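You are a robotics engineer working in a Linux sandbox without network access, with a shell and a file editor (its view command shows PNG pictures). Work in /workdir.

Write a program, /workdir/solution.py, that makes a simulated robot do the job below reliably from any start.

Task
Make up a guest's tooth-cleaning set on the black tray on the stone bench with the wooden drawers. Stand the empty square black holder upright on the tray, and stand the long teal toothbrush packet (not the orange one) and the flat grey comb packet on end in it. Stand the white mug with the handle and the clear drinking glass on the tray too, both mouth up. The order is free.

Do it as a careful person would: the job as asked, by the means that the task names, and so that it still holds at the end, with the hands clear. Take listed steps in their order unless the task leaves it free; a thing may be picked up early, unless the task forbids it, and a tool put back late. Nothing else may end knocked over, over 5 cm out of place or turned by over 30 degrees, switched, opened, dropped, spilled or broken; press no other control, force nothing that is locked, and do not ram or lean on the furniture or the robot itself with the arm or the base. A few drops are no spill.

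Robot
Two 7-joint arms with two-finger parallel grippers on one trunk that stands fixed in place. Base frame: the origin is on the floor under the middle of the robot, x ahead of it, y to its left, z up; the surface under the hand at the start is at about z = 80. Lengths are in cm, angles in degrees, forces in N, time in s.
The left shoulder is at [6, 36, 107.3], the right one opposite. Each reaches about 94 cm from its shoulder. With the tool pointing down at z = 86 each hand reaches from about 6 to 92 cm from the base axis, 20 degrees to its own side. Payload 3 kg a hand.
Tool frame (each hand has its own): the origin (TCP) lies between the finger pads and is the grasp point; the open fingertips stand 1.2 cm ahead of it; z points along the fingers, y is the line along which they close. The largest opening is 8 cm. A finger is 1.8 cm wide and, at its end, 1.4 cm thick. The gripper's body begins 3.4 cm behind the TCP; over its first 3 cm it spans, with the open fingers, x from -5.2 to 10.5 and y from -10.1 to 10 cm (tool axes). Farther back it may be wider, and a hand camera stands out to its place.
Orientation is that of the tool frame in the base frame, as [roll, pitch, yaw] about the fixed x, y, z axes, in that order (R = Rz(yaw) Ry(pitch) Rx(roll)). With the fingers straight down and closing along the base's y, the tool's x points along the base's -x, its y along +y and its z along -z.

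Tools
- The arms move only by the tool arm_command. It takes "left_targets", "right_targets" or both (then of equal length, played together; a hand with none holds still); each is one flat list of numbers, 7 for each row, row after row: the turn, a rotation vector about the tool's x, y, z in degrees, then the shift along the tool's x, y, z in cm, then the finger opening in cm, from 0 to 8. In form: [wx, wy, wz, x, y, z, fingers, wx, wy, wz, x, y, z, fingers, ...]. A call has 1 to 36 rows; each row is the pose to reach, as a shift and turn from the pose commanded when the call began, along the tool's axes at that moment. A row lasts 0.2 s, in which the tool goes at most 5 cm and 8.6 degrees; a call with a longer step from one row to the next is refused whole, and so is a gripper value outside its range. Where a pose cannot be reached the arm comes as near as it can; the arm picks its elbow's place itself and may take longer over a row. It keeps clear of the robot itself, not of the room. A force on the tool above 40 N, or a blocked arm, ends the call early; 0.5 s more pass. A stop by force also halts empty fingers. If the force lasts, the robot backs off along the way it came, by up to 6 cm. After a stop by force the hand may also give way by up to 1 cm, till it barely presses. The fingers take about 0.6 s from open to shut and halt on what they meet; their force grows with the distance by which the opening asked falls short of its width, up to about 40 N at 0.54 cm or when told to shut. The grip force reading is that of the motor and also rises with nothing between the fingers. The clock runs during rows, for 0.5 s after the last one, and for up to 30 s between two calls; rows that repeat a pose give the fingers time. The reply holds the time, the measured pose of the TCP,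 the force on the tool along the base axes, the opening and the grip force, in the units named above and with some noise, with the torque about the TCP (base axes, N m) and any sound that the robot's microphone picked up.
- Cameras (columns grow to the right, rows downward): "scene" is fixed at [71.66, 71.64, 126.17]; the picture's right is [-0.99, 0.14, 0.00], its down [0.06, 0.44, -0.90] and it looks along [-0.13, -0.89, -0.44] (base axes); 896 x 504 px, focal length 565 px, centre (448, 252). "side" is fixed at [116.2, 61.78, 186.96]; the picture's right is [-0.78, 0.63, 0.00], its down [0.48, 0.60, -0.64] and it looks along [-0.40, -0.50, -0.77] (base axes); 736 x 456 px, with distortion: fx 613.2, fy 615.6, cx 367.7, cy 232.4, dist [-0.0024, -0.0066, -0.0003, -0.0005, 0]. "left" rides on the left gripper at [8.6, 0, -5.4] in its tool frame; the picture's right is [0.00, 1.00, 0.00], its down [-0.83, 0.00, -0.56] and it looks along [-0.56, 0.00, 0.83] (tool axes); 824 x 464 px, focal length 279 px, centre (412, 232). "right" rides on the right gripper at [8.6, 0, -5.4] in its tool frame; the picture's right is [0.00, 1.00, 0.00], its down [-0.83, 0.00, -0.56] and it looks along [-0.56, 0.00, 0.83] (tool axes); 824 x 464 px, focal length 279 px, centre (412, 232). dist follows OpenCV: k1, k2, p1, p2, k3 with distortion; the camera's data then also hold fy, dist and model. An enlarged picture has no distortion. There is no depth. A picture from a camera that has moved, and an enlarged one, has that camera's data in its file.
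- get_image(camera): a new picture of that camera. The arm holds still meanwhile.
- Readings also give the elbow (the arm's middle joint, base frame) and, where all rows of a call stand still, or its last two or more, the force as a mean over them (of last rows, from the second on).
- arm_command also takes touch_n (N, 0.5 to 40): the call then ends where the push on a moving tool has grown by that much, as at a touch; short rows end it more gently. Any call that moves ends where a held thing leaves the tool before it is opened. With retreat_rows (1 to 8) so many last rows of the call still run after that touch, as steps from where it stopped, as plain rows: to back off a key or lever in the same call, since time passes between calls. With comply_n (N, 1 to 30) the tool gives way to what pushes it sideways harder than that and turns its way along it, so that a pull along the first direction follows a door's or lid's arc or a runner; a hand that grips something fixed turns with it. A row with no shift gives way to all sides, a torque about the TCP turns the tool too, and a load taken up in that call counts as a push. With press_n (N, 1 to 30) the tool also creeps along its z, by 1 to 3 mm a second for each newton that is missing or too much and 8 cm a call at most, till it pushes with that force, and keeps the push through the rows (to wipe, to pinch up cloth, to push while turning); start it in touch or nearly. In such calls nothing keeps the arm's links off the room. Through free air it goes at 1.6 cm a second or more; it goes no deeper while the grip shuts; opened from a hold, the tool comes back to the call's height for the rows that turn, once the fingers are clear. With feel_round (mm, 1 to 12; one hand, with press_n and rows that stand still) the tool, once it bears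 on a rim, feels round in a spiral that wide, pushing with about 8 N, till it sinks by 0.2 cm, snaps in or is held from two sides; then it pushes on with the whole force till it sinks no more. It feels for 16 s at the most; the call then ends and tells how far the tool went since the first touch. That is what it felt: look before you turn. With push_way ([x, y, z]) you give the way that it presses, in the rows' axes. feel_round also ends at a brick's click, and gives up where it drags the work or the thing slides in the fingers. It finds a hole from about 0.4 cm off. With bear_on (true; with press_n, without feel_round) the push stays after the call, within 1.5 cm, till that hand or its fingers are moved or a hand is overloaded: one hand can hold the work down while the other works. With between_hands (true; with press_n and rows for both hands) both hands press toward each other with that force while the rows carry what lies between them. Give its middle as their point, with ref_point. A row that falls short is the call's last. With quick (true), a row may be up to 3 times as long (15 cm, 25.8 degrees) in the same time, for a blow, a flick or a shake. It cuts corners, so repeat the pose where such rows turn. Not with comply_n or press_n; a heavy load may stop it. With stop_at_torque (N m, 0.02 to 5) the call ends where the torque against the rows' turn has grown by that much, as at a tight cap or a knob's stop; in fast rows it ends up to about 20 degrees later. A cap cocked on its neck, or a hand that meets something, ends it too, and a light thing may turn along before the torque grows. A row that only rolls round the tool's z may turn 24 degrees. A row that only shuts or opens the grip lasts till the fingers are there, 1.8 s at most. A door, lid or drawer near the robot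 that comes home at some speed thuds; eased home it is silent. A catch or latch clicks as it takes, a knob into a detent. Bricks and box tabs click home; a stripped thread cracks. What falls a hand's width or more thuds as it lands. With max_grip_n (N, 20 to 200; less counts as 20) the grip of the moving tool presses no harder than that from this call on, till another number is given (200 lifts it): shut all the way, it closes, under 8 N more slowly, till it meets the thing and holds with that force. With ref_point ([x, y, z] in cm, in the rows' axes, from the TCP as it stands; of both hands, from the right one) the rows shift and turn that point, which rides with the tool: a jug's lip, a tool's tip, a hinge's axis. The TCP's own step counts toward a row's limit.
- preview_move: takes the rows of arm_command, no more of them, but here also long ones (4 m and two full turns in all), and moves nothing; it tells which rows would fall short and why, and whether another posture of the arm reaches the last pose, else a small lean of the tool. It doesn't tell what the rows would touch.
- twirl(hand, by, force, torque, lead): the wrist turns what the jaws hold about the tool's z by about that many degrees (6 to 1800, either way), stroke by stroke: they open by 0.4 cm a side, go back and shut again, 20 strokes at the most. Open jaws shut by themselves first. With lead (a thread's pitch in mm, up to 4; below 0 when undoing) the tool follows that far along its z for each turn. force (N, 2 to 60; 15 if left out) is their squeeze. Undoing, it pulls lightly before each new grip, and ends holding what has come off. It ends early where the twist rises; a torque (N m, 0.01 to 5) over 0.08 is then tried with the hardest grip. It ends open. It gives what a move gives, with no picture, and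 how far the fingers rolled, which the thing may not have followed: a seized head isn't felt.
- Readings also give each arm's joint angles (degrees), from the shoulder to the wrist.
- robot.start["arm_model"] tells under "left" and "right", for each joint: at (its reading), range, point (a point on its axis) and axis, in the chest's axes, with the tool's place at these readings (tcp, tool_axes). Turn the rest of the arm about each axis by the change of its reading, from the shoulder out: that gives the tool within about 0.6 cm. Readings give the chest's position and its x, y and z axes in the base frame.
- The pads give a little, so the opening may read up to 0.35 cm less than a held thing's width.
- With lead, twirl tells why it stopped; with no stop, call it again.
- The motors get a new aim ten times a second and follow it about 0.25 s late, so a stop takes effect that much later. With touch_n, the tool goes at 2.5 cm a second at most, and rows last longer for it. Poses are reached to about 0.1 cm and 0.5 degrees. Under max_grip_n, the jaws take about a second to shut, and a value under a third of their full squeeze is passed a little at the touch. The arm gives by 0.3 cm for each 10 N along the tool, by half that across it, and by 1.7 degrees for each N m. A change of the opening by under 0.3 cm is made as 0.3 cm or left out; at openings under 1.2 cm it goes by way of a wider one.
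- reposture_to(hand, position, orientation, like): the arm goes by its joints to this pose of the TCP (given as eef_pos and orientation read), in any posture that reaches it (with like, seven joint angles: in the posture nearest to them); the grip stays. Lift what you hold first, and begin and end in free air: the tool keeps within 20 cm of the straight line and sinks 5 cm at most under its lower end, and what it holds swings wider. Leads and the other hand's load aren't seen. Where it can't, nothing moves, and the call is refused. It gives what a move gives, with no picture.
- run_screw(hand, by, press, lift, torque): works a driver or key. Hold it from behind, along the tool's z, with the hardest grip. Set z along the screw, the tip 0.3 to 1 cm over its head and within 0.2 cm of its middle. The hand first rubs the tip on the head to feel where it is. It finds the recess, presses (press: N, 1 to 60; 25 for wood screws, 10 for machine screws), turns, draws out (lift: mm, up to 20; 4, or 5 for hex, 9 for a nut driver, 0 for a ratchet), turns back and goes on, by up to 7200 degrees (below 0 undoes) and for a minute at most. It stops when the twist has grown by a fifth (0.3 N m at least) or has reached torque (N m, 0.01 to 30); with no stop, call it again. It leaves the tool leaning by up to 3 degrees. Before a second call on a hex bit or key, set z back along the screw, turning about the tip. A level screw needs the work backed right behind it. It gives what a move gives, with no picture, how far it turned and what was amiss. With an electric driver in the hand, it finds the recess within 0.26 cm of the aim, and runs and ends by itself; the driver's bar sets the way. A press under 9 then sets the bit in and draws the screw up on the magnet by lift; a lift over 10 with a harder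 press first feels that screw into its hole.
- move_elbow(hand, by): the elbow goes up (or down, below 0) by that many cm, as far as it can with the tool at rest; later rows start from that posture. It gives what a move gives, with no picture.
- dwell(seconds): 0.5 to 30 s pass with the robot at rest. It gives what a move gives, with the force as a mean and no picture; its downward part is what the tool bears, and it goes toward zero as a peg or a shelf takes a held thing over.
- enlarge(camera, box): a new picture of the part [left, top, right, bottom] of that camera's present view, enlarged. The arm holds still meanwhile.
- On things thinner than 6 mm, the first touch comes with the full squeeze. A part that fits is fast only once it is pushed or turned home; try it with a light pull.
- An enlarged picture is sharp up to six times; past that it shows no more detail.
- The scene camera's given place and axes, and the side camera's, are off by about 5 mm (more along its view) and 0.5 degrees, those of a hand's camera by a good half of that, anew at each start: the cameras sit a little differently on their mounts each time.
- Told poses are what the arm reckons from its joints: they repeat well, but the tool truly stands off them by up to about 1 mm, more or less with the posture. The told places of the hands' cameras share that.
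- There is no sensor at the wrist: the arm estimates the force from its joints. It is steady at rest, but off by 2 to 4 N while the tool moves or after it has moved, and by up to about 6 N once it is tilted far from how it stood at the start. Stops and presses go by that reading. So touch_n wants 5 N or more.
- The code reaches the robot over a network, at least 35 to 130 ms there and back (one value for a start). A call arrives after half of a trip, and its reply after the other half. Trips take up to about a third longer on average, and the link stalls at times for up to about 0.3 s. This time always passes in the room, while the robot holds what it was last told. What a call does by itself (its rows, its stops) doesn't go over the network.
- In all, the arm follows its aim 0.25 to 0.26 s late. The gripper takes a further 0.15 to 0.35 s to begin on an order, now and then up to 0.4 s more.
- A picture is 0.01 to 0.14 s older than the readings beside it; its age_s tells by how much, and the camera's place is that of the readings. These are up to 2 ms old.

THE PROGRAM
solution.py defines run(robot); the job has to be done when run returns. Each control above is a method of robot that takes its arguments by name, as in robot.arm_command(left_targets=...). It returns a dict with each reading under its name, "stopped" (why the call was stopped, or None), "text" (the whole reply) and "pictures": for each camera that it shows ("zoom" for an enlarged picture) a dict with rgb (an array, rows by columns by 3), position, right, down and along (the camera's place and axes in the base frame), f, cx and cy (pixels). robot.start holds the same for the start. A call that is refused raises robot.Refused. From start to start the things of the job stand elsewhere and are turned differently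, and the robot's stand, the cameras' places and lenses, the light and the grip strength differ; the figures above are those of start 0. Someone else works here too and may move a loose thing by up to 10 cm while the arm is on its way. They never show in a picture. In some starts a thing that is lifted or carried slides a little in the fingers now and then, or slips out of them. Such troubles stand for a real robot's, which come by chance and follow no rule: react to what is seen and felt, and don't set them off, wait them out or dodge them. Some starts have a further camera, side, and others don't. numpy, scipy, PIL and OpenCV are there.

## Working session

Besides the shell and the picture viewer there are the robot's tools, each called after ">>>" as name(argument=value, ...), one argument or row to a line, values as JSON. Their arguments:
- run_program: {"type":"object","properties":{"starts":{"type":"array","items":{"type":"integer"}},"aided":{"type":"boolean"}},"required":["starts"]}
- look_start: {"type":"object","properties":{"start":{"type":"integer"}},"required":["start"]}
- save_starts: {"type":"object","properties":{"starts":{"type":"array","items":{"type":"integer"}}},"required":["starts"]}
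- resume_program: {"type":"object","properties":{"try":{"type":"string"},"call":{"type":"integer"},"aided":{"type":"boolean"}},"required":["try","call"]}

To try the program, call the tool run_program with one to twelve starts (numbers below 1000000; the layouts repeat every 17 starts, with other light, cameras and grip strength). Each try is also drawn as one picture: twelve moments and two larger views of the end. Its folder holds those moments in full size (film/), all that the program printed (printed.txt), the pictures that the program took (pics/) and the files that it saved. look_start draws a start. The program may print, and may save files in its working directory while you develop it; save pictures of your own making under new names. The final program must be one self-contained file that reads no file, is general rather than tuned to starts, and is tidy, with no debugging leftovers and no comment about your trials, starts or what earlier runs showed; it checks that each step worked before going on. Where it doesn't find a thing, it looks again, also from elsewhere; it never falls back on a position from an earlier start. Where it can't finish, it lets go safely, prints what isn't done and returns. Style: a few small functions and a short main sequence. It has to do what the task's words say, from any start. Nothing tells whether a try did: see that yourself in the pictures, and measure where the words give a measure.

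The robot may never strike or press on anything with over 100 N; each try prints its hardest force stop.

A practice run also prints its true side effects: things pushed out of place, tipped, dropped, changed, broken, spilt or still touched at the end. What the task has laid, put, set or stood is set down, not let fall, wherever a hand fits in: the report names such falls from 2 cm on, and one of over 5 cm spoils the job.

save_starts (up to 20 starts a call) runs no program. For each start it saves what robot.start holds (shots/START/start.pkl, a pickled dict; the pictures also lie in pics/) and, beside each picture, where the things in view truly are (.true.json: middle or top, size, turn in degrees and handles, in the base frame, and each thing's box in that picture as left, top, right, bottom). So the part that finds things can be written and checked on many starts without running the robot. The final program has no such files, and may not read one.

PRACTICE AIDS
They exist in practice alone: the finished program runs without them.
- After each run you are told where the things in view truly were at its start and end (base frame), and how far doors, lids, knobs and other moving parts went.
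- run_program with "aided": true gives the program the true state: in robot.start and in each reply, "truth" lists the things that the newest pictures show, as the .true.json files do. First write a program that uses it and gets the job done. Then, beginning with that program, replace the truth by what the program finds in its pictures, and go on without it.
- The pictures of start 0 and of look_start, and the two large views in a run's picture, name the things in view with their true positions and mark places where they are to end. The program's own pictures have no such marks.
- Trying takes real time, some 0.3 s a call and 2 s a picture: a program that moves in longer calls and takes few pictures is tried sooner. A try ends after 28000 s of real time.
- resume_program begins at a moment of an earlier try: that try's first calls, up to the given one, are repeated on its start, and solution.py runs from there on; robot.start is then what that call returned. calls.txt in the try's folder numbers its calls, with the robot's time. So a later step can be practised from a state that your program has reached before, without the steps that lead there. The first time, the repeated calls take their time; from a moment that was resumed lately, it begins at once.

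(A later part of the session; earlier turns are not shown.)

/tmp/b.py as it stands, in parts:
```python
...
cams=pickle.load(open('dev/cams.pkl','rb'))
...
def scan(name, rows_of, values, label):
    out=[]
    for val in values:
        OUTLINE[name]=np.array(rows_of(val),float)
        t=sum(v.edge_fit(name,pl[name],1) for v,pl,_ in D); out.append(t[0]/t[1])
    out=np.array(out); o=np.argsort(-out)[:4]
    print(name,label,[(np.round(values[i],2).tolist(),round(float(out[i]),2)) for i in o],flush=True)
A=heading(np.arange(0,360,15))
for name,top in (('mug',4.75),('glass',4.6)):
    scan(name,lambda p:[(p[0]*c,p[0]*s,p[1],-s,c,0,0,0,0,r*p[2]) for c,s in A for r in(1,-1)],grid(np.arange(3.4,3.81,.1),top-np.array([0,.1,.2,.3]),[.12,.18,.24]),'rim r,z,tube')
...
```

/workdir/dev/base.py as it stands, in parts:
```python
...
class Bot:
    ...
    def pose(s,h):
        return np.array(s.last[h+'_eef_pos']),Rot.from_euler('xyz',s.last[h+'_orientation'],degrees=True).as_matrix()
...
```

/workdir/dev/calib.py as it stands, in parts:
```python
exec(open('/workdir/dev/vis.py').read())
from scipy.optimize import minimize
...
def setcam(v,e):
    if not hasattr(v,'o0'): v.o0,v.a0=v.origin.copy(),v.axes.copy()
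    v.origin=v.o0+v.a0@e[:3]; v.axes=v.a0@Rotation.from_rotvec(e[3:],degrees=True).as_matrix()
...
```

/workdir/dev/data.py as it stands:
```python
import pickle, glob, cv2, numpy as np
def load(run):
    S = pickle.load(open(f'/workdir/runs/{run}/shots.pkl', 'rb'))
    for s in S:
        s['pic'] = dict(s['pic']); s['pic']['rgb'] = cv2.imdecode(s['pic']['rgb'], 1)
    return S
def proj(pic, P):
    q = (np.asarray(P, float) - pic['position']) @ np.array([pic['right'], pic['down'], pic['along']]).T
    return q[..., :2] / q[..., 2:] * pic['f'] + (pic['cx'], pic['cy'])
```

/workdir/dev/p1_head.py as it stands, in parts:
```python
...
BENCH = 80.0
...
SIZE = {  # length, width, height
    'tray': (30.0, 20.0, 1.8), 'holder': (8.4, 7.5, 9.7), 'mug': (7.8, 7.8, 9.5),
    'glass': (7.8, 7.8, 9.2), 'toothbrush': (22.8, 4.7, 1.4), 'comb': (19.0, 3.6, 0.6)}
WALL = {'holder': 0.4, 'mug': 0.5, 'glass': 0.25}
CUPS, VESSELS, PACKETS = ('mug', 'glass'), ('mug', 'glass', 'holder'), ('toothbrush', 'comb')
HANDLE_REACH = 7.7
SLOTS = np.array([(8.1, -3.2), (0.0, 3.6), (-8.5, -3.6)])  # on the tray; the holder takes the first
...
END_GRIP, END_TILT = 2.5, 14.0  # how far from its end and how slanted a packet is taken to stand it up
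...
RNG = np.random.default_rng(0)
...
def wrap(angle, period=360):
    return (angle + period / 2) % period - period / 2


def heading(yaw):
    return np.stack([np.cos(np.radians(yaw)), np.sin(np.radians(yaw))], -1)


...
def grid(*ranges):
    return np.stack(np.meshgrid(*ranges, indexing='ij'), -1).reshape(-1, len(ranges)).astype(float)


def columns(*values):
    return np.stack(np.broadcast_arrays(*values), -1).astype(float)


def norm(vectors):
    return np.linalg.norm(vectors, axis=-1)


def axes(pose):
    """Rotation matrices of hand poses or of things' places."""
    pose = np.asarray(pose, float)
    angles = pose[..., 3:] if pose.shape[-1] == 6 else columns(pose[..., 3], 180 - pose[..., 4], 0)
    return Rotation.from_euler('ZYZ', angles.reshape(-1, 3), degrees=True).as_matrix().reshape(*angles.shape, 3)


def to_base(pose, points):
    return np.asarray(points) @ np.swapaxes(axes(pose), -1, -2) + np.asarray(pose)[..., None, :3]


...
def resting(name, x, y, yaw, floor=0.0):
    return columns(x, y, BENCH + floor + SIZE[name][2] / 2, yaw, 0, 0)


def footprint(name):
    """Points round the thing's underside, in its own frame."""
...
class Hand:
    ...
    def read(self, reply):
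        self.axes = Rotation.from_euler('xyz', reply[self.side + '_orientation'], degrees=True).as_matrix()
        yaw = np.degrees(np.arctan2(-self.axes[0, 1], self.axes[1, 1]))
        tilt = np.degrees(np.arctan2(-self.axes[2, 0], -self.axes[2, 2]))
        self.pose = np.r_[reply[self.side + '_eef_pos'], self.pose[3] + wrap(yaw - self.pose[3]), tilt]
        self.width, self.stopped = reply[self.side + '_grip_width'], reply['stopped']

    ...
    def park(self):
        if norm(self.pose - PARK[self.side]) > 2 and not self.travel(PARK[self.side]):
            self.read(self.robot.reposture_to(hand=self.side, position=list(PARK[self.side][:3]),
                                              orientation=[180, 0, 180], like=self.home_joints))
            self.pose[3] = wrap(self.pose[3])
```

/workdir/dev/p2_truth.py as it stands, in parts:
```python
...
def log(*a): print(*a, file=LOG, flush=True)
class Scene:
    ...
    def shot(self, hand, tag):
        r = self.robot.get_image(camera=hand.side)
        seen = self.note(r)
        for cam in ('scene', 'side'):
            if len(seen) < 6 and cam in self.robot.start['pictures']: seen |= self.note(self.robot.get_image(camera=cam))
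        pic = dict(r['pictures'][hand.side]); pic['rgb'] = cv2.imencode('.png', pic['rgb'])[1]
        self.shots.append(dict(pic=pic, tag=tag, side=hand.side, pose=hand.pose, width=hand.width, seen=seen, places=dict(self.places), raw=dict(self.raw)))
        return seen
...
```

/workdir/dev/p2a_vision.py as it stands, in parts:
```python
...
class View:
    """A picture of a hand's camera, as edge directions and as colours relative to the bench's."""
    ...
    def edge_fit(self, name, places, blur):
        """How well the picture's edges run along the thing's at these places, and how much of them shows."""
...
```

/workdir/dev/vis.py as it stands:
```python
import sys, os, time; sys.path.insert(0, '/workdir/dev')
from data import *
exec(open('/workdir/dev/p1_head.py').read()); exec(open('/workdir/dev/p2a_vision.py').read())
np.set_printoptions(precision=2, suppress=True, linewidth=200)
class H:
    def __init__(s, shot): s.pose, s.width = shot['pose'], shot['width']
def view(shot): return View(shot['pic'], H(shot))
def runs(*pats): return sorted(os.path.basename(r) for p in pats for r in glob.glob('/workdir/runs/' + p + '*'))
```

```bash
cd /workdir; python3 - <<'E'
s=open('/tmp/b.py').read()
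s=s[:s.index("for name,top in")]
s+='''
def curve(name,rows_of,values,label):
    out=[]
    for val in values:
        OUTLINE[name]=np.array(rows_of(val),float)
        t=sum(v.edge_fit(name,pl[name],1) for v,pl,_ in D); out.append(t[0]/t[1])
    print(name,label,' '.join(f'{v:.2f}:{o:.2f}' for v,o in zip(values,out)))
curve('mug',lambda r:[(3.8*c,3.8*s,4.6,-s,c,0,0,0,0,r) for c,s in A],np.arange(-.4,.41,.08),'tube')
curve('glass',lambda r:[(3.85*c,3.85*s,4.55,-s,c,0,0,0,0,r) for c,s in A],np.arange(-.4,.41,.08),'tube')
scan('mug',lambda p:[(p[0]*c,p[0]*s,p[1],-s,c,0,0,0,0,r*p[2]) for c,s in A for r in(1,-1)],grid(np.arange(3.7,3.96,.05),[4.5,4.6,4.7,4.8],[.22,.27]),'rim r,z,tube')
scan('glass',lambda p:[(p[0]*c,p[0]*s,p[1],-s,c,0,0,0,0,r*p[2]) for c,s in A for r in(1,-1)],grid(np.arange(3.75,3.96,.05),[4.5,4.6,4.7],[.08,.12]),'rim r,z,tube')
scan('mug',lambda p:[(p[0]+(p[1]-p[0])*c,0,p[3]+p[2]*s,-s*(p[1]-p[0]),0,c*p[2],0,0,0,r*p[4]) for c,s in heading(np.arange(-90,91,30)) for r in(1,-1)],grid([4.4,5,5.5],[7.1,7.3],[2.6,2.9,3.2],[.4,.7,1],[.6,.7]),'handle x0,xmax,half h,z0,tube')
# pads
Z=[]
for run in cams:
    S=load(run)
    for s in S[:3]:
        h=H(s); h.width=60; v=View(s['pic'],h); setcam(v,cams[run]); R=axes(s['pose']); v.origin=(v.origin-s['pose'][:3])@R; v.axes=R.T@v.axes; Z.append(v)
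D=[(v,{'pads':np.zeros(6)},0) for v in Z]
sh=np.linspace(-1,1,5)
print([round(load(r)[0]['width'],2) for r in list(cams)[:5]])
curve('pads',lambda z:[(.87,g*(4.7+.4*t),z,0,1,0,0,0,0,0) for t in sh for g in(1,-1)],np.arange(.85,1.25,.04),'top z')
curve('pads',lambda y:[(.87,g*y,.25+.55*t,0,0,1,0,0,0,0) for t in sh for g in(1,-1)],np.arange(4.8,5.2,.04),'side y')
curve('pads',lambda y:[(.6*t,g*y,-.6,1,0,0,0,0,0,0) for t in sh for g in(1,-1)],np.arange(4.7,5.2,.04),'back y')
curve('pads',lambda z:[(-.87,g*(4.55+.3*t),z,0,1,0,0,0,0,0) for t in sh for g in(1,-1)],np.arange(-.8,-.3,.04),'bottom z')
'''
open('/tmp/c.py','w').write(s)
E
python3 /tmp/c.py
```

```text
180
mug tube -0.40:0.19 -0.32:0.25 -0.24:0.29 -0.16:0.33 -0.08:0.36 0.00:0.37 0.08:0.38 0.16:0.36 0.24:0.33 0.32:0.27 0.40:0.21
glass tube -0.40:0.11 -0.32:0.21 -0.24:0.33 -0.16:0.41 -0.08:0.45 0.00:0.45 0.08:0.41 0.16:0.33 0.24:0.23 0.32:0.14 0.40:0.07
mug rim r,z,tube [([3.85, 4.8, 0.22], 0.35), ([3.8, 4.8, 0.22], 0.35), ([3.9, 4.8, 0.22], 0.35), ([3.75, 4.8, 0.22], 0.34)]
glass rim r,z,tube [([3.9, 4.6, 0.08], 0.44), ([3.85, 4.6, 0.08], 0.44), ([3.85, 4.7, 0.08], 0.43), ([3.9, 4.7, 0.08], 0.43)]
mug handle x0,xmax,half h,z0,tube [([5.5, 7.1, 2.6, 1.0, 0.6], 0.24), ([5.5, 7.3, 2.6, 1.0, 0.6], 0.24), ([5.5, 7.1, 2.6, 1.0, 0.7], 0.23), ([5.5, 7.3, 2.6, 1.0, 0.7], 0.23)]
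[8.0, 8.0, 8.0, 8.01, 8.0]
pads top z 0.85:0.28 0.89:0.30 0.93:0.28 0.97:0.22 1.01:0.16 1.05:0.12 1.09:0.10 1.13:0.10 1.17:0.11 1.21:0.10
pads side y 4.80:0.01 4.84:0.05 4.88:0.11 4.92:0.19 4.96:0.26 5.00:0.28 5.04:0.26 5.08:0.25 5.12:0.24 5.16:0.19 5.20:0.11
pads back y 4.70:0.04 4.74:0.06 4.78:0.11 4.82:0.19 4.86:0.27 4.90:0.31 4.94:0.29 4.98:0.24 5.02:0.21 5.06:0.18 5.10:0.12 5.14:0.06 5.18:0.01
pads bottom z -0.80:0.06 -0.76:0.13 -0.72:0.21 -0.68:0.26 -0.64:0.29 -0.60:0.28 -0.56:0.20 -0.52:0.13 -0.48:0.09 -0.44:0.07 -0.40:0.04 -0.36:-0.02 -0.32:-0.05
```

```bash
cd /workdir; sed -i "s/'mug': (7.8, 7.8, 9.5),/'mug': (8.1, 8.1, 9.5),/; s/'glass': (7.8, 7.8, 9.2), 'toothbrush'/'glass': (7.9, 7.9, 9.2), 'toothbrush'/; s/^HANDLE_REACH = 7.7/HANDLE_REACH = 7.8/" dev/p1_head.py
cat > dev/p2a_vision.py <<'E'
# ---------------------------------------------------------------- seeing

def edge(start, end, count, seen_from=(0, 0, 0), radius=0.0):
    """Samples of a straight edge, or of a tube's outline: point, direction, the side it shows on, radius."""
    points = np.linspace(start, end, 2 * count + 1)[1::2]
    return [(*point, *np.subtract(end, start), *seen_from, radius) for point in points]


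def cup_outline(name):
    top, rim, foot = SIZE[name][2] / 2, (SIZE[name][0] - WALL[name]) / 2, SIZE[name][0] / 2 - 0.3
    rows = []
    for side, (c, s) in product((1, -1), heading(np.arange(0, 360, 20))):
        rows += [(rim * c, rim * s, top, -s, c, 0, 0, 0, 0, side * WALL[name] * 0.45)]
        rows += [(foot * c, foot * s, 0.4 - top, -s, c, 0, *np.array([c, s, 0]) * (name == 'mug'), 0)] * (side > 0)
    for side in (1, -1):
        rows += edge((0, 0, -top), (0, 0, 0), 4, radius=side * (foot + 0.1))
        rows += edge((0, 0, 0), (0, 0, top), 4, radius=side * (foot + 0.25))
        for c, s in heading(np.arange(-100, 101, 25)) if name == 'mug' else []:
            rows += [(5.3 + 1.85 * c, 0, 0.8 + 2.6 * s, -1.85 * s, 0, 2.6 * c, 0, 0, 0, side * 0.62)]
    return rows


def box_outline(name):
    length, width, height = SIZE[name]
    top = 0 if name in PACKETS else height / 2
    width = width - 0.45 if name == 'toothbrush' else width
    corners, rows = np.array([(1, -1), (1, 1), (-1, 1), (-1, -1)]) * (length / 2, width / 2), []
    for a, b in zip(corners, np.roll(corners, -1, 0)):
        rows += edge((*a, top), (*b, top), 12 if name == 'tray' else 8)
        if name == 'holder':
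            rows += edge((*a, 0.25 - top), (*b, 0.25 - top), 4, (*(a + b), 0)) + edge((*a, -top), (*a, top), 4, (*a, 4))
    return rows


def pads_outline():
    """The open fingers' black pads, in the tool frame."""
    corners = np.array([(0.87, 4.25, 0.89), (0.87, 5.02, 0.89), (0.87, 5.02, -0.6),
                        (0.87, 4.9, -0.6), (-0.87, 4.9, -0.64), (-0.87, 4.2, -0.64)])
    return [row for side, i in product((1, -1), (0, 1, 3, 4)) for row in edge(*corners[i:i + 2] * (1, side, 1), 8)]


OUTLINE = {name: np.array(cup_outline(name) if name in CUPS else box_outline(name)) for name in SIZE}
OUTLINE['pads'] = np.array(pads_outline())


class View:
    """A picture of a hand's camera, as edge directions and as colours relative to the bench's."""

    def __init__(self, picture, hand):
        self.origin = picture['position'] + hand.axes @ hand.camera_shift
        self.axes = np.array([picture[key] for key in ('right', 'down', 'along')]).T
        self.focal, self.centre = picture['f'], picture['cx'] + 1j * picture['cy']
        tone = cv2.GaussianBlur(np.log(picture['rgb'].astype(np.float32) + 8), (0, 0), 0.8)
        slope = ((cv2.Sobel(tone, -1, 1, 0) + 1j * cv2.Sobel(tone, -1, 0, 1)) ** 2).sum(-1)
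        strength = abs(slope) + 1e-9
        crest = cv2.morphologyEx(strength, cv2.MORPH_TOPHAT, np.ones((7, 7)))
        edges = slope / strength * crest / (cv2.dilate(strength, np.ones((5, 5))) + NOISE * np.median(strength))
        self.edges = {blur: ndimage.gaussian_filter(edges, blur) * np.hypot(1, blur) for blur in set(BLURS)}
        self.open = np.zeros(tone.shape[:2], np.uint8)
        self.open[1:int(picture['cy'] + 0.75 * self.focal), 1:-1] = 1
        for side in (1, -1):
            finger = self.project((FINGER + (0, hand.width / 2, 0)) * (1, side, 1) @ hand.axes.T + hand.pose[:3])
            cv2.fillConvexPoly(self.open, cv2.convexHull(columns(finger.real, finger.imag).astype(np.int32)), 0)
        bench, shown = self.sample(tone, self.project(WORK_AREA))
        bench = bench[shown * bench[:, 1] >= np.median(bench[shown > 0, 1])] if shown.any() else tone[0]
        red, green, blue = np.moveaxis(tone - np.median(bench, 0), -1, 0)
        self.colours = cv2.GaussianBlur(np.dstack([green, green - red, blue - green]), (0, 0), 1.5)

    def pixels(self, rays):
        return self.centre + self.focal * (rays[..., 0] + 1j * rays[..., 1]) / np.maximum(rays[..., 2], 0.1)

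    def project(self, points):
        return self.pixels((points - self.origin) @ self.axes)

    def sample(self, image, pixels):
        rows = np.clip(pixels.imag + 0.5, 0, len(image) - 1).astype(int)
        cols = np.clip(pixels.real + 0.5, 0, image.shape[1] - 1).astype(int)
        return image[rows, cols], self.open[rows, cols]

    def edge_fit(self, name, places, blur):
        """How well the picture's edges run along the thing's at these places, and how much of them shows."""
        model, turn = OUTLINE[name], np.swapaxes(axes(places), -1, -2) @ self.axes
        rays, along = model[:, :3] @ turn + (places[..., None, :3] - self.origin) @ self.axes, model[:, 3:6] @ turn
        facing = ((model[:, 6:9] @ turn) * rays).sum(-1) <= 0
        aside = np.cross(along, rays)
        rays += aside * (model[:, 9] / norm(aside))[..., None]
        pixels = self.pixels(rays)
        direction = self.pixels(rays + 0.001 * along) - pixels + 1e-9
        found, shown = self.sample(self.edges[blur], pixels)
        agreement = -(found * direction.conj() / direction).real
        return np.array([(agreement * shown * facing).mean(-1), (shown * facing).mean(-1)])

    def colour_fit(self, name, places):
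        colour, shown = self.sample(self.colours, self.project(to_base(places, CORE * SIZE[name])))
        likeness = 1 / (1 + norm((colour - COLOUR[name][0]) / COLOUR[name][1]) ** 4)
        return np.array([(likeness * shown).mean(-1), shown.mean(-1)])


NOISE = 6
BLURS = (6, 6, 2.5, 2.5, 1, 1, 1)
FINGER = np.vstack([grid([-1.0, 1.0], [-0.1, 1.5], [1.1]), grid([-1.4, 1.4], [0.6, 3.2], [-3.4])])
WORK_AREA = grid(np.arange(58, 85), np.arange(-50, 50), [BENCH])
CORE = grid(np.linspace(-0.42, 0.42, 5), [-0.25, 0.25], [-0.25, 0.25])
COLOUR = {'tray': ((-2.0, -0.03, 0), (1.0, 0.3, 0.3)), 'holder': ((-3.0, 0, 0.1), (1.3, 1, 1)),
          'toothbrush': ((-0.5, 0.6, 0.2), (1.5, 0.4, 0.2)), 'comb': ((-0.6, 0.08, 0), (1.0, 0.06, 0.15)),
          'mug': ((-0.2, 0, 0), (1.2, 0.15, 0.2))}


def pooled(fits):
    total, shown = sum(fits)
    return total / (shown + 0.15)


def colour_match(views, name, places):
    return pooled(view.colour_fit(name, places) for view in views) if name in COLOUR else np.ones(places.shape[:-1])


def match(views, name, places, blur):
    return pooled(view.edge_fit(name, places, blur) for view in views) * (0.4 + 0.6 * colour_match(views, name, places))


def refine(views, name, places, spread):
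    """Climb from each place to the best match near it; returns the places and their matches."""
    for blur, scale in zip(BLURS, (1, 0.6, 0.4, 0.25, 0.15, 0.1, 0.05)):
        trials = places[:, None] + RNG.normal(size=(len(places), 40, 6)) * spread * scale
        trials[:, 0] = places
        scores = match(views, name, trials, blur)
        places = trials[range(len(places)), scores.argmax(1)]
    return places, scores.max(1)


def search(views, name, places, spread, count=6, apart=2.5):
    """The best matches, well apart, that are found by starting from the likeliest of these places."""
    places = places[np.argsort(-colour_match(views, name, places))[:2500]]
    scores, seeds = match(views, name, places, 6), []
    for _ in range(count):
        seeds.append(places[scores.argmax()])
        scores[norm(places[:, :3] - seeds[-1][:3]) < apart] = -1
    return refine(views, name, np.array(seeds), spread)


def calibrate(hand, picture):
    """Correct the camera's told place by where it sees its own fingers."""
    view = View(picture, hand)
    view.open[:] = 1
    tool = np.r_[hand.pose[:4], 180 - hand.pose[4], 0]
    shifts = grid(*[np.arange(-0.9, 1, 0.15)] * 3, [0], [0], [0])
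    places, scores = search([view], 'pads', tool + shifts, np.array([0.12, 0.12, 0.12, 0, 0, 0]), apart=0.25)
    hand.camera_shift = (tool - places[scores.argmax()])[:3] @ hand.axes
    return scores.max()
E
python3 - <<'E'
s=open('/workdir/dev/vis.py').read()
s=s.replace("def __init__(s, shot): s.pose, s.width = shot['pose'], shot['width']","def __init__(s, shot, shift=np.zeros(3)): s.pose, s.width, s.axes, s.camera_shift = shot['pose'], shot['width'], axes(shot['pose']), shift")
s=s.replace("def view(shot): return View(shot['pic'], H(shot))","""def view(shot, shift=np.zeros(3)): return View(shot['pic'], H(shot, shift))
def cal(S):
    h = H(S[0]); calibrate(h, S[0]['pic']); return h.camera_shift""")
open('/workdir/dev/vis.py','w').write(s)
E
cat > /tmp/a.py <<'E'
exec(open('/workdir/dev/vis.py').read())
cams=pickle.load(open('dev/cams.pkl','rb'))
C=np.array([[0,1,0],[-.83,0,-.56],[-.56,0,.83]]).T
for run in cams:
    S=load(run); out=[]
    for s in S[:3]:
        h=H(s); sc=calibrate(h,s['pic']); out.append(np.r_[h.camera_shift,sc])
    e=cams[run]; ray=C.T@np.array([-8.6,0,5.4])
    expect=C@(e[:3]+np.cross(np.radians(e[3:]),ray))
    print(run,*out,'| expect',expect,'diff',np.mean(out,0)[:3]-expect)
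E
python3 /tmp/a.py
```

```text
006_start17 [-0.06 -0.03  0.2   0.65] [-0.04 -0.06  0.2   0.55] [-0.04 -0.03  0.17  0.59] | expect [0.03 0.02 0.2 ] diff [-0.08 -0.06 -0.01]
006_start19 [ 0.18  0.16 -0.49  0.66] [ 0.19  0.11 -0.61  0.67] [ 0.2   0.15 -0.57  0.62] | expect [ 0.22  0.22 -0.59] diff [-0.03 -0.08  0.04]
006_start29 [-0.07 -0.28  0.09  0.63] [-0.04 -0.29  0.08  0.57] [-0.05 -0.29  0.1   0.6 ] | expect [-0.08 -0.23  0.06] diff [ 0.03 -0.05  0.03]
012_start34 [-0.16 -0.53 -0.13  0.58] [-0.16 -0.63 -0.13  0.54] [-0.17 -0.62 -0.11  0.57] | expect [ 0.01 -0.49  0.03] diff [-0.18 -0.1  -0.15]
012_start35 [-0.26  0.28  0.34  0.63] [-0.25  0.27  0.31  0.59] [-0.25  0.28  0.35  0.59] | expect [-0.21  0.36  0.35] diff [-0.04 -0.09 -0.02]
012_start36 [-0.12 -0.13  0.31  0.53] [-0.11 -0.21  0.3   0.45] [-0.14 -0.2   0.28  0.57] | expect [-0.17 -0.05  0.24] diff [ 0.05 -0.13  0.05]
012_start37 [-0.24  0.28 -0.17  0.57] [-0.27  0.22 -0.15  0.6 ] [-0.23  0.19 -0.17  0.6 ] | expect [-0.18  0.3  -0.07] diff [-0.06 -0.07 -0.09]
012_start38 [ 0.19  0.16 -0.54  0.58] [ 0.25  0.09 -0.54  0.46] [ 0.17  0.13 -0.54  0.6 ] | expect [ 0.21  0.13 -0.54] diff [-0.01 -0.    0.  ]
012_start39 [ 0.16  0.16 -0.17  0.64] [ 0.14  0.09 -0.22  0.61] [ 0.18  0.08 -0.22  0.61] | expect [ 0.16  0.24 -0.24] diff [-0.   -0.13  0.04]
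012_start40 [ 0.36  0.11 -0.2   0.64] [ 0.35  0.1  -0.18  0.65] [ 0.33  0.09 -0.17  0.6 ] | expect [ 0.32  0.12 -0.16] diff [ 0.03 -0.02 -0.02]
012_start41 [-0.31 -0.25  0.27  0.63] [-0.28 -0.24  0.24  0.62] [-0.33 -0.24  0.24  0.61] | expect [-0.08 -0.27  0.32] diff [-0.23  0.03 -0.07]
012_start42 [-0.03 -0.07 -0.27  0.62] [-0.06 -0.14 -0.3   0.61] [-0.06 -0.17 -0.27  0.64] | expect [-0.11 -0.05 -0.37] diff [ 0.06 -0.08  0.09]
```

```bash
cd /workdir; cat > dev/ev_global.py <<'E'
exec(open('/workdir/dev/vis.py').read())
acc={}
YS={'tray':6,'holder':15,'mug':360,'glass':360,'toothbrush':6,'comb':6}
for run in runs(*sys.argv[1:]):
    S=load(run); idx=[i for i,s in enumerate(S) if s['tag']=='survey'][::3]; sh=cal(S)
    for k in (0,3):
        if k>=len(idx): continue
        i=idx[k]; V=[view(s,sh) for s in S[i:i+3]]; pl=S[i+2]['places']; cross={}
        for name in SIZE:
            t=time.time()
            g=grid(np.arange(50,92,1.5),np.arange(-72,45,1.5),np.arange(0,180,YS[name]))
            floor=0.4 if pl[name][2]-SIZE[name][2]/2>80.25 else 0
            spread=np.array([.8,.8,0,{'mug':20,'glass':0,'holder':10}.get(name,4),0,0])
            P,sc=search(V,name,resting(name,*g.T,floor),spread)
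            if name in ('mug','holder'):
                T=P[:,None]+grid([0],[0],[0],np.arange(0,360,15 if name=='mug' else 90),[0],[0])
                P,sc=refine(V,name,T[range(len(P)),match(V,name,T,2.5).argmax(1)],spread/3)
            d=norm(P[:,:2]-pl[name][:2]); good=d<1.2; far=d>(6 if name in PACKETS else 2.5)
            if name in CUPS:
                o=norm(P[:,:2]-pl['mug' if name=='glass' else 'glass'][:2])<2.5; far&=~o; cross[name]=sc[good].max()-(sc[o].max() if o.any() else 0)
            tb=sc[good].max() if good.any() else 0; fb=sc[far].max() if far.any() else 0
            j=np.where(far|(d>1.2)&(name in CUPS),-9,sc).argmax()
            e=wrap(P[j,3]-pl[name][3],360 if name=='mug' else 180)*(name!='glass')
            acc.setdefault((name,k),[]).append((tb,fb,tb-fb,d[j],abs(e),time.time()-t))
            if tb<fb+0.08 or abs(e)>8 or d[j]>.6: print(run,k,name,round(tb,2),round(fb,2),P[j][:4],pl[name][:4])
        acc.setdefault(('cross',k),[]).append((sum(cross.values()),cross['mug'],cross['glass'],0,0,0))
for key,v in acc.items():
    v=np.array(v); print(key,'true',np.percentile(v[:,0],[0,50]),'false',np.percentile(v[:,1],[50,100]),'margin',v[:,2].min().round(2),'err',np.percentile(v[:,3],[50,100]),'yaw',np.percentile(v[:,4],[50,100]),'t',v[:,5].mean().round(2))
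E
python3 dev/ev_global.py 006 012
```

```text
006_start17 0 mug 0.3 0.13 [ 78.45 -13.1   84.75  46.04] [ 78.56 -12.89  84.7   15.  ]
006_start17 3 holder 0.33 0.09 [ 79.48 -38.76  85.25  48.82] [  79.3  -38.9   85.2 -220. ]
012_start34 0 mug 0.28 0.11 [ 78.43 -12.87  84.75 -23.16] [ 78.56 -12.89  84.7   15.  ]
012_start35 3 mug 0.35 0.14 [ 79.88 -32.42  85.15 -24.01] [ 79.94 -32.38  85.1  -40.  ]
012_start36 0 toothbrush 0.29 0.22 [68.45 19.01 80.7   0.06] [68.  19.  80.7  0. ]
012_start37 3 mug 0.3 0.11 [ 79.04 -27.68  85.15 296.2 ] [ 79.03 -27.49  85.1  -48.  ]
012_start39 3 tray 0.29 0.24 [ 69.34 -55.55  80.9   16.84] [ 69.4 -55.9  80.9  17. ]
012_start39 3 holder 0.26 0.19 [ 60.63 -54.65  85.25 210.05] [  60.7  -55.    85.2 -150. ]Traceback (most recent call last):
  File "/workdir/dev/ev_global.py", line 20, in <module>
    o=norm(P[:,:2]-pl['mug' if name=='glass' else 'glass'][:2])<2.5; far&=~o; cross[name]=sc[good].max()-(sc[o].max() if o.any() else 0)
                                                                                          ~~~~~~~~~~~~^^
    return umr_maximum(a, axis, None, out, keepdims, initial, where)
ValueError: zero-size array to reduction operation maximum which has no identity
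```

```bash
cd /workdir; sed -i 's/\[:2500\]/[:5000]/' dev/p2a_vision.py; sed -i 's/g=grid(np.arange(50,92,1.5),np.arange(-72,45,1.5)/st=1 if name in CUPS else 1.5; g=grid(np.arange(50,92,st),np.arange(-72,45,st)/; s/cross\[name\]=sc\[good\].max()-/cross[name]=(sc[good].max() if good.any() else 0)-/' dev/ev_global.py; python3 dev/ev_global.py 006 012
```

```text
006_start17 0 mug 0.29 0.14 [ 78.44 -13.09  84.75  46.08] [ 78.56 -12.89  84.7   15.  ]
012_start34 0 mug 0.28 0.12 [ 78.45 -12.88  84.75 -23.18] [ 78.56 -12.89  84.7   15.  ]
012_start35 3 mug 0.35 0.11 [ 79.93 -32.42  85.15 -26.43] [ 79.94 -32.38  85.1  -40.  ]
012_start36 0 toothbrush 0.29 0.22 [68.45 19.01 80.7   0.06] [68.  19.  80.7  0. ]
012_start37 3 mug 0.29 0.14 [ 79.08 -27.68  85.15 294.24] [ 79.03 -27.49  85.1  -48.  ]
012_start39 0 comb 0 0.26 [ 57.51 -59.75  80.3  107.88] [65.  11.  80.3  0. ]
012_start39 3 tray 0.29 0.24 [ 69.34 -55.55  80.9   16.84] [ 69.4 -55.9  80.9  17. ]
012_start41 3 mug 0.26 0.14 [ 58.65 -29.7   85.15  31.07] [ 58.66 -29.88  85.1   98.  ]
012_start42 3 mug 0.26 0.14 [ 58.68 -37.41  85.15  21.96] [ 58.83 -37.47  85.1  100.  ]
('tray', 0) true [0.39 0.48] false [0.21 0.24] margin 0.16 err [0.33 0.6 ] yaw [0.28 0.73] t 1.07
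('holder', 0) true [0.29 0.32] false [0.11 0.14] margin 0.16 err [0.23 0.42] yaw [0.68 1.55] t 0.67
('mug', 0) true [0.26 0.3 ] false [0.14 0.16] margin 0.1 err [0.2  0.41] yaw [ 0.66 38.18] t 0.52
('glass', 0) true [0.35 0.42] false [0.15 0.18] margin 0.22 err [0.18 0.34] yaw [0. 0.] t 0.23
('toothbrush', 0) true [0.28 0.38] false [0.19 0.22] margin 0.07 err [0.2  0.45] yaw [0.2 1.2] t 1.0
('comb', 0) true [0.   0.37] false [0.14 0.26] margin -0.26 err [ 0.25 71.14] yaw [ 0.56 72.12] t 0.94
('cross', 0) true [0.07 0.15] false [0.02 0.1 ] margin 0.06 err [0. 0.] yaw [0. 0.] t 0.0
('tray', 3) true [0.28 0.33] false [0.18 0.24] margin 0.05 err [0.28 0.41] yaw [0.29 1.02] t 1.02
('holder', 3) true [0.24 0.31] false [0.11 0.17] margin 0.1 err [0.21 0.35] yaw [0.31 1.06] t 0.66
('mug', 3) true [0.23 0.31] false [0.14 0.18] margin 0.1 err [0.19 0.48] yaw [ 0.91 78.04] t 0.53
('glass', 3) true [0.29 0.33] false [0.16 0.19] margin 0.12 err [0.2  0.43] yaw [0. 0.] t 0.24
('toothbrush', 3) true [0.3  0.39] false [0.21 0.22] margin 0.08 err [0.27 0.5 ] yaw [0.38 0.97] t 1.0
('comb', 3) true [0.38 0.47] false [0.15 0.2 ] margin 0.22 err [0.28 0.41] yaw [0.35 0.7 ] t 0.96
('cross', 3) true [0.05 0.12] false [0.13 0.35] margin -0.04 err [0. 0.] yaw [0. 0.] t 0.0
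```

```bash
cd /workdir; cat > /tmp/a.py <<'E'
exec(open('/workdir/dev/vis.py').read())
rows=[]
for run,k,name in (('012_start34',0,'mug'),('012_start42',3,'mug'),('012_start39',0,'comb')):
    S=load(run); idx=[i for i,s in enumerate(S) if s['tag']=='survey'][::3]; sh=cal(S); i=idx[k]; pl=S[i+2]['places'][name]; row=[]
    js=[i,i+1,i+2,i+3 if k==0 else i+2]
    V=[view(S[j],sh) for j in js]
    for v,j in zip(V,js):
        c=v.project(pl[:3]); kk=2.5
        M=np.array([[kk,0,190-kk*c.real],[0,kk,170-kk*c.imag]])
        im=cv2.warpAffine(S[j]['pic']['rgb'],M,(380,340),flags=cv2.INTER_CUBIC)[...,::-1].copy()
        for p in v.project(to_base(pl,OUTLINE[name][:,:3])):
            cv2.circle(im,tuple(int(round(t)) for t in M@(p.real,p.imag,1)),1,(0,0,255),-1)
        row.append(im)
    rows.append(np.hstack(row))
    if name=='mug':
        T=pl+grid([0],[0],[0],np.arange(-180,180,15),[0],[0])
        for b in(2.5,1): print(run,b,(100*match(V[:3],name,T,b)).round().astype(int))
    else: print([v.sample(v.colours,v.project(to_base(pl,CORE*SIZE[name])))[0].mean(0) for v in V], colour_match(V[:3],name,pl[None]), match(V[:3],name,pl[None],6))
cv2.imwrite('/tmp/v.png',np.vstack(rows))
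E
python3 /tmp/a.py
```

```text
012_start34 2.5 [30 31 30 30 31 31 31 30 30 33 33 31 31 31 32 32 31 31 30 30 29 29 29 28]
012_start34 1 [23 23 22 23 23 23 22 22 22 25 24 23 23 23 24 23 23 23 22 22 22 22 21 21]
012_start42 2.5 [32 32 33 31 29 31 34 35 33 32 31 34 38 33 31 31 31 34 35 35 34 32 32 32]
012_start42 1 [21 21 23 20 19 20 22 23 22 21 21 23 26 23 21 21 21 23 23 24 22 21 22 21]
[array([-0.66,  0.07, -0.05], dtype=float32), array([-0.51,  0.07, -0.06], dtype=float32), array([-0.43,  0.04,  0.  ], dtype=float32), array([-0.34,  0.03, -0.01], dtype=float32)] [0.72] [0.39]
```

View /tmp/v.png

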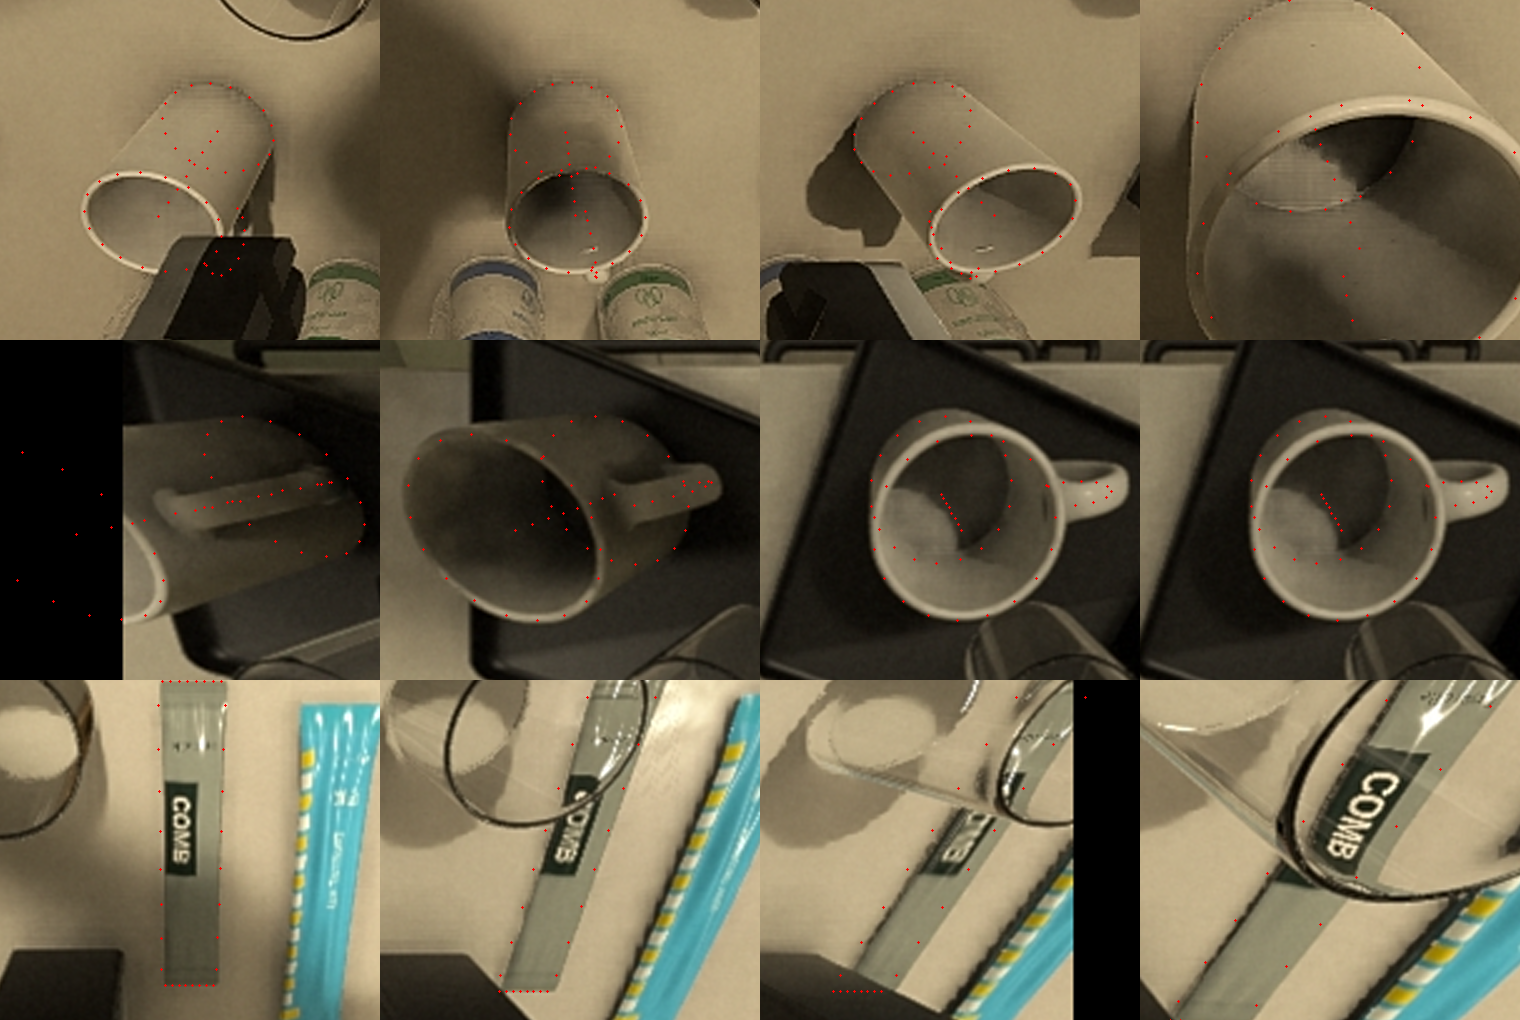

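```bash
cd /workdir; cat > /tmp/a.py <<'E'
exec(open('/workdir/dev/vis.py').read())
X,Y=np.arange(40,112),np.arange(-80,60)
cells=grid(X,Y,[BENCH]); tiles=[]
for run in runs('012')+runs('006'):
    S=load(run); sh=cal(S); V=[view(s,sh) for s in S[:3]]
    bare=np.zeros(len(cells),bool)
    for v in V:
        px=v.project(cells); c,shown=v.sample(v.colours,px); e,_=v.sample(cv2.GaussianBlur(abs(v.edges[1]),(0,0),4),px)
        bare|=(shown>0)&(norm((c-(0,-.02,-.02))/(0.7,0.12,0.16))<1)&(e<0.06)
    bare=bare.reshape(len(X),len(Y))
    op=ndimage.binary_opening(bare,np.ones((3,3)))
    im=np.dstack([bare*120+op*135]*3).astype(np.uint8)
    im=cv2.resize(im,None,fx=3,fy=3,interpolation=cv2.INTER_NEAREST)
    for n,p in S[2]['places'].items():
        for q in to_base(p,footprint(n)): cv2.circle(im,(int((q[1]+80.5)*3),int((q[0]-39.5)*3)),1,(0,0,255),-1)
    tiles.append(im)
    print(run,X[(op.sum(1)>25).argmax()],Y[(op.sum(0)>8).argmax()],end='; ')
cv2.imwrite('/tmp/v.png',np.vstack([np.hstack(tiles[i:i+3]) for i in range(0,12,3)]))
E
python3 /tmp/a.py
```

```text
012_start34 59 -60; 012_start35 54 -55; 012_start36 54 -65; 012_start37 54 -56; 012_start38 54 -55; 012_start39 54 -64; 012_start40 54 -60; 012_start41 54 -55; 012_start42 54 -60; 006_start17 59 -60; 006_start19 54 -65; 006_start29 54 -55; 
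```

View /tmp/v.png

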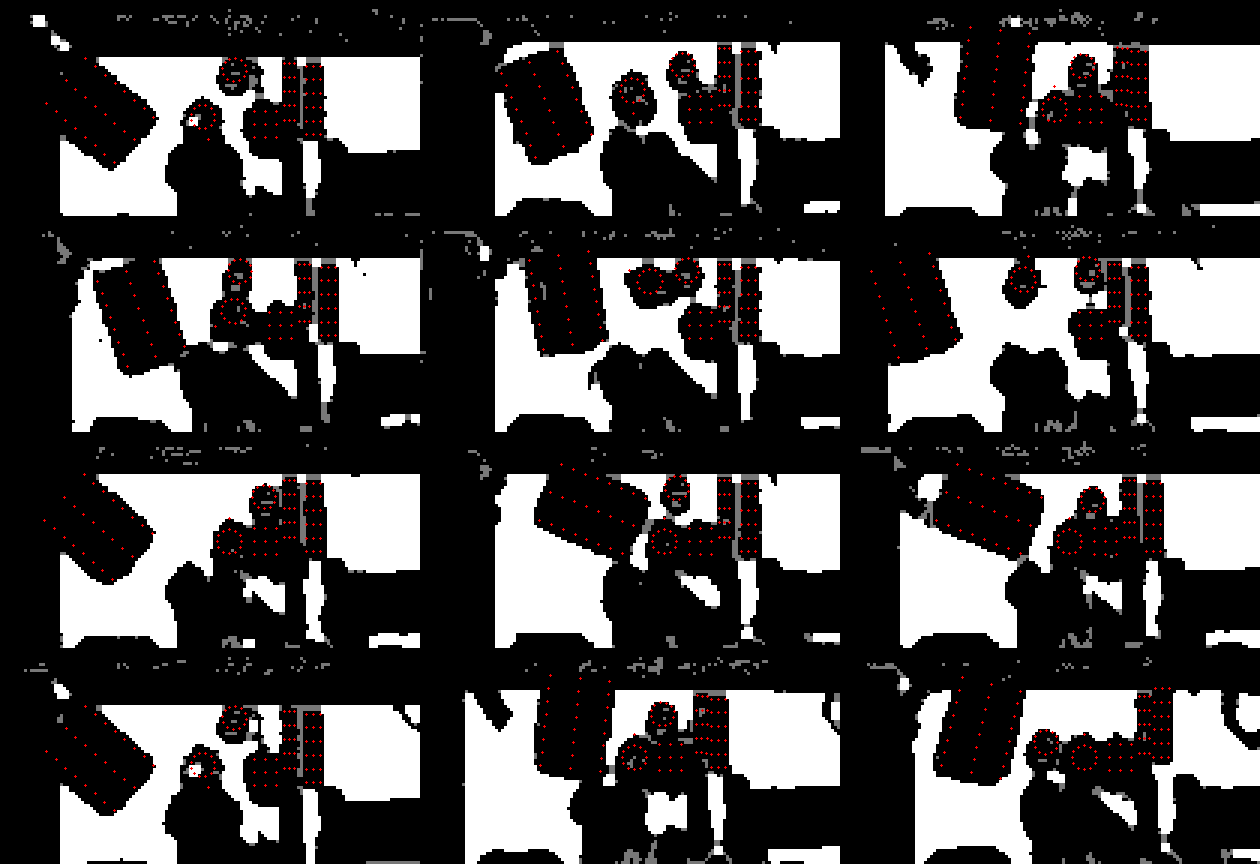

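```bash
cd /workdir; cat > dev/ev_held.py <<'E'
exec(open('/workdir/dev/vis.py').read())
def held(views, pose, name, blur):
    length = SIZE[name][0]
    slant, along, across = grid(END_TILT + np.arange(-15, 30, 0.5), np.arange(-1.5, 1.6, 0.25), np.arange(0.2, 1.9, 0.2)).T
    c, s = heading(slant).T
    direction = columns(-c, 0, s)
    middle = direction * (length / 2 - END_GRIP + along)[:, None] + columns(s, 0, c) * across[:, None]
    scores = match(views, name, columns(*to_base(pose, middle).T, pose[3], slant - pose[4], 0), blur)
    i = scores.argmax(); tips = middle + direction * length / 2
    other = scores[abs((tips - tips[i]) @ [s[i], 0, c[i]]) > 1].max()
    return tips[i], slant[i], along[i], across[i], scores[i], other
tiles=[]
for run in runs(*sys.argv[1:]):
    S=load(run); sh=cal(S)
    for i,s in enumerate(S):
        tag,name=(s['tag'].split()+[''])[:2]
        if name in PACKETS and s['side']=='right' and s['pose'][4]<-60 and s['width']<SIZE[name][1]+.3 and (tag=='held' or run<'007' and s['pose'][4]>-77 and s['pose'][4]<-75) and name in s['seen']:
            t=s['raw'][name]; rel=(np.array(t['centre'])-s['pose'][:3])@axes(s['pose'])
            tilt=t['tilt']; best=None
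            for sl in (s['pose'][4]+tilt, s['pose'][4]+180-tilt):
                d=np.array([-np.cos(np.radians(sl)),0,np.sin(np.radians(sl))]); g=rel-d*(SIZE[name][0]/2-END_GRIP)
                if best is None or abs(g[2]-0.9)<best[0]: best=(abs(g[2]-0.9),sl,rel+d*SIZE[name][0]/2,d)
            v=view(s,sh); o=[]
            for blur in (2.5,1):
                tip,sl,al,ac,sc,other=held([v],s['pose'],name,blur)
                n=np.array([best[3][2],0,-best[3][0]])
                o.append(f'err {(tip-best[2])@n:5.2f} {(tip-best[2])@best[3]:5.2f} sl {sl-best[1]:5.1f} sc {sc:.2f}/{other:.2f}')
            print(run[-2:],i,name[:2],*o,sep=' | ')
E
python3 dev/ev_held.py 006 012
```

```text
17 | 30 | to | err  8.66 -1.22 sl  23.5 sc 0.35/0.25 | err  8.21 -2.67 sl  24.0 sc 0.25/0.19
17 | 38 | co | err  0.26  0.80 sl  -0.1 sc 0.28/0.22 | err  0.26  0.80 sl  -0.1 sc 0.25/0.21
17 | 39 | co | err  0.09  0.75 sl  -0.5 sc 0.34/0.28 | err  0.09  0.75 sl  -0.5 sc 0.31/0.21
19 | 34 | to | err 11.13 -3.11 sl  29.6 sc 0.47/0.30 | err 10.89 -3.55 sl  29.6 sc 0.44/0.24
19 | 35 | to | err 11.37 -2.22 sl  29.0 sc 0.43/0.38 | err 11.49 -2.01 sl  29.0 sc 0.39/0.30
19 | 49 | co | err -0.18  1.19 sl  -3.2 sc 0.34/0.27 | err -0.15  1.45 sl  -3.7 sc 0.29/0.19
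19 | 50 | co | err -0.17  0.67 sl  -2.3 sc 0.38/0.25 | err -0.44 -0.36 sl  -1.3 sc 0.34/0.23
29 | 23 | to | err -0.33  1.05 sl  -1.6 sc 0.24/0.18 | err -0.33  0.54 sl  -1.1 sc 0.18/0.17
29 | 24 | to | err -0.24  1.09 sl  -1.4 sc 0.23/0.20 | err  2.06 -0.45 sl   5.6 sc 0.18/0.18
29 | 43 | co | err -0.11  0.70 sl  -1.2 sc 0.23/0.20 | err -5.37 -0.08 sl -17.7 sc 0.19/0.19
29 | 44 | co | err -0.11  0.13 sl  -0.6 sc 0.33/0.25 | err -0.31 -0.37 sl  -0.6 sc 0.26/0.23
34 | 30 | to | err  9.68 -1.73 sl  25.9 sc 0.24/0.23 | err  9.55 -1.96 sl  26.4 sc 0.17/0.17
34 | 39 | co | err  0.09  1.08 sl  -1.5 sc 0.27/0.24 | err  0.11  0.03 sl   0.5 sc 0.23/0.18
34 | 40 | co | err -0.17  0.03 sl  -0.5 sc 0.31/0.21 | err -0.17  0.03 sl  -0.5 sc 0.32/0.20
35 | 30 | to | err  9.67 -1.92 sl  24.7 sc 0.25/0.20 | err  9.88 -1.46 sl  24.7 sc 0.20/0.16
35 | 39 | co | err  3.65  0.34 sl   9.8 sc 0.25/0.22 | err  3.51 -0.16 sl  10.3 sc 0.24/0.21
35 | 40 | co | err -0.07 -0.63 sl   1.1 sc 0.24/0.19 | err  0.19  1.18 sl  -1.4 sc 0.22/0.17
36 | 29 | to | err 11.63 -2.37 sl  30.3 sc 0.34/0.25 | err 11.50 -2.59 sl  30.3 sc 0.27/0.21
36 | 30 | to | err 11.67 -2.39 sl  30.7 sc 0.29/0.28 | err -5.46 -0.40 sl -13.8 sc 0.26/0.26
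36 | 45 | co | err  2.96 -0.28 sl   8.3 sc 0.22/0.21 | err  2.96 -0.28 sl   8.3 sc 0.20/0.20
36 | 46 | co | err  0.06  1.16 sl  -2.4 sc 0.27/0.23 | err  0.06  1.16 sl  -2.4 sc 0.20/0.18
37 | 30 | to | err 11.16 -2.89 sl  29.8 sc 0.26/0.16 | err 11.16 -2.89 sl  29.8 sc 0.20/0.15
37 | 39 | co | err  8.72 -2.83 sl  29.5 sc 0.31/0.31 | err  7.35 -2.88 sl  27.5 sc 0.23/0.20
37 | 40 | co | err -0.58 -1.07 sl   0.6 sc 0.20/0.19 | err -0.65 -1.57 sl   1.1 sc 0.17/0.15
38 | 35 | to | err  3.34 -0.17 sl   8.2 sc 0.19/0.18 | err -6.50 -1.39 sl -15.8 sc 0.15/0.15
38 | 44 | co | err  1.74  0.76 sl   3.8 sc 0.24/0.23 | err  3.64 -1.81 sl  13.8 sc 0.20/0.17
38 | 45 | co | err -0.32 -1.33 sl   1.4 sc 0.28/0.28 | err -0.32 -1.33 sl   1.4 sc 0.26/0.24
39 | 23 | to | err 11.22 -2.01 sl  28.4 sc 0.34/0.26 | err 11.22 -2.01 sl  28.4 sc 0.23/0.21
39 | 24 | to | err 11.10 -1.94 sl  28.2 sc 0.33/0.32 | err -0.26  0.77 sl  -1.3 sc 0.26/0.24
39 | 33 | co | err  1.30 -0.06 sl   4.1 sc 0.26/0.25 | err  3.91 -0.10 sl  11.6 sc 0.23/0.21
39 | 34 | co | err  0.04  0.83 sl  -0.8 sc 0.38/0.27 | err  0.04  0.83 sl  -0.8 sc 0.33/0.22
40 | 23 | to | err 10.32 -2.28 sl  27.1 sc 0.38/0.28 | err  9.63 -3.62 sl  27.1 sc 0.36/0.22
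40 | 24 | to | err 10.58 -1.94 sl  27.5 sc 0.36/0.26 | err 10.58 -1.94 sl  27.5 sc 0.32/0.20
40 | 34 | co | err -0.36 -0.32 sl  -0.1 sc 0.25/0.18 | err -0.26  0.45 sl  -1.1 sc 0.23/0.15
```

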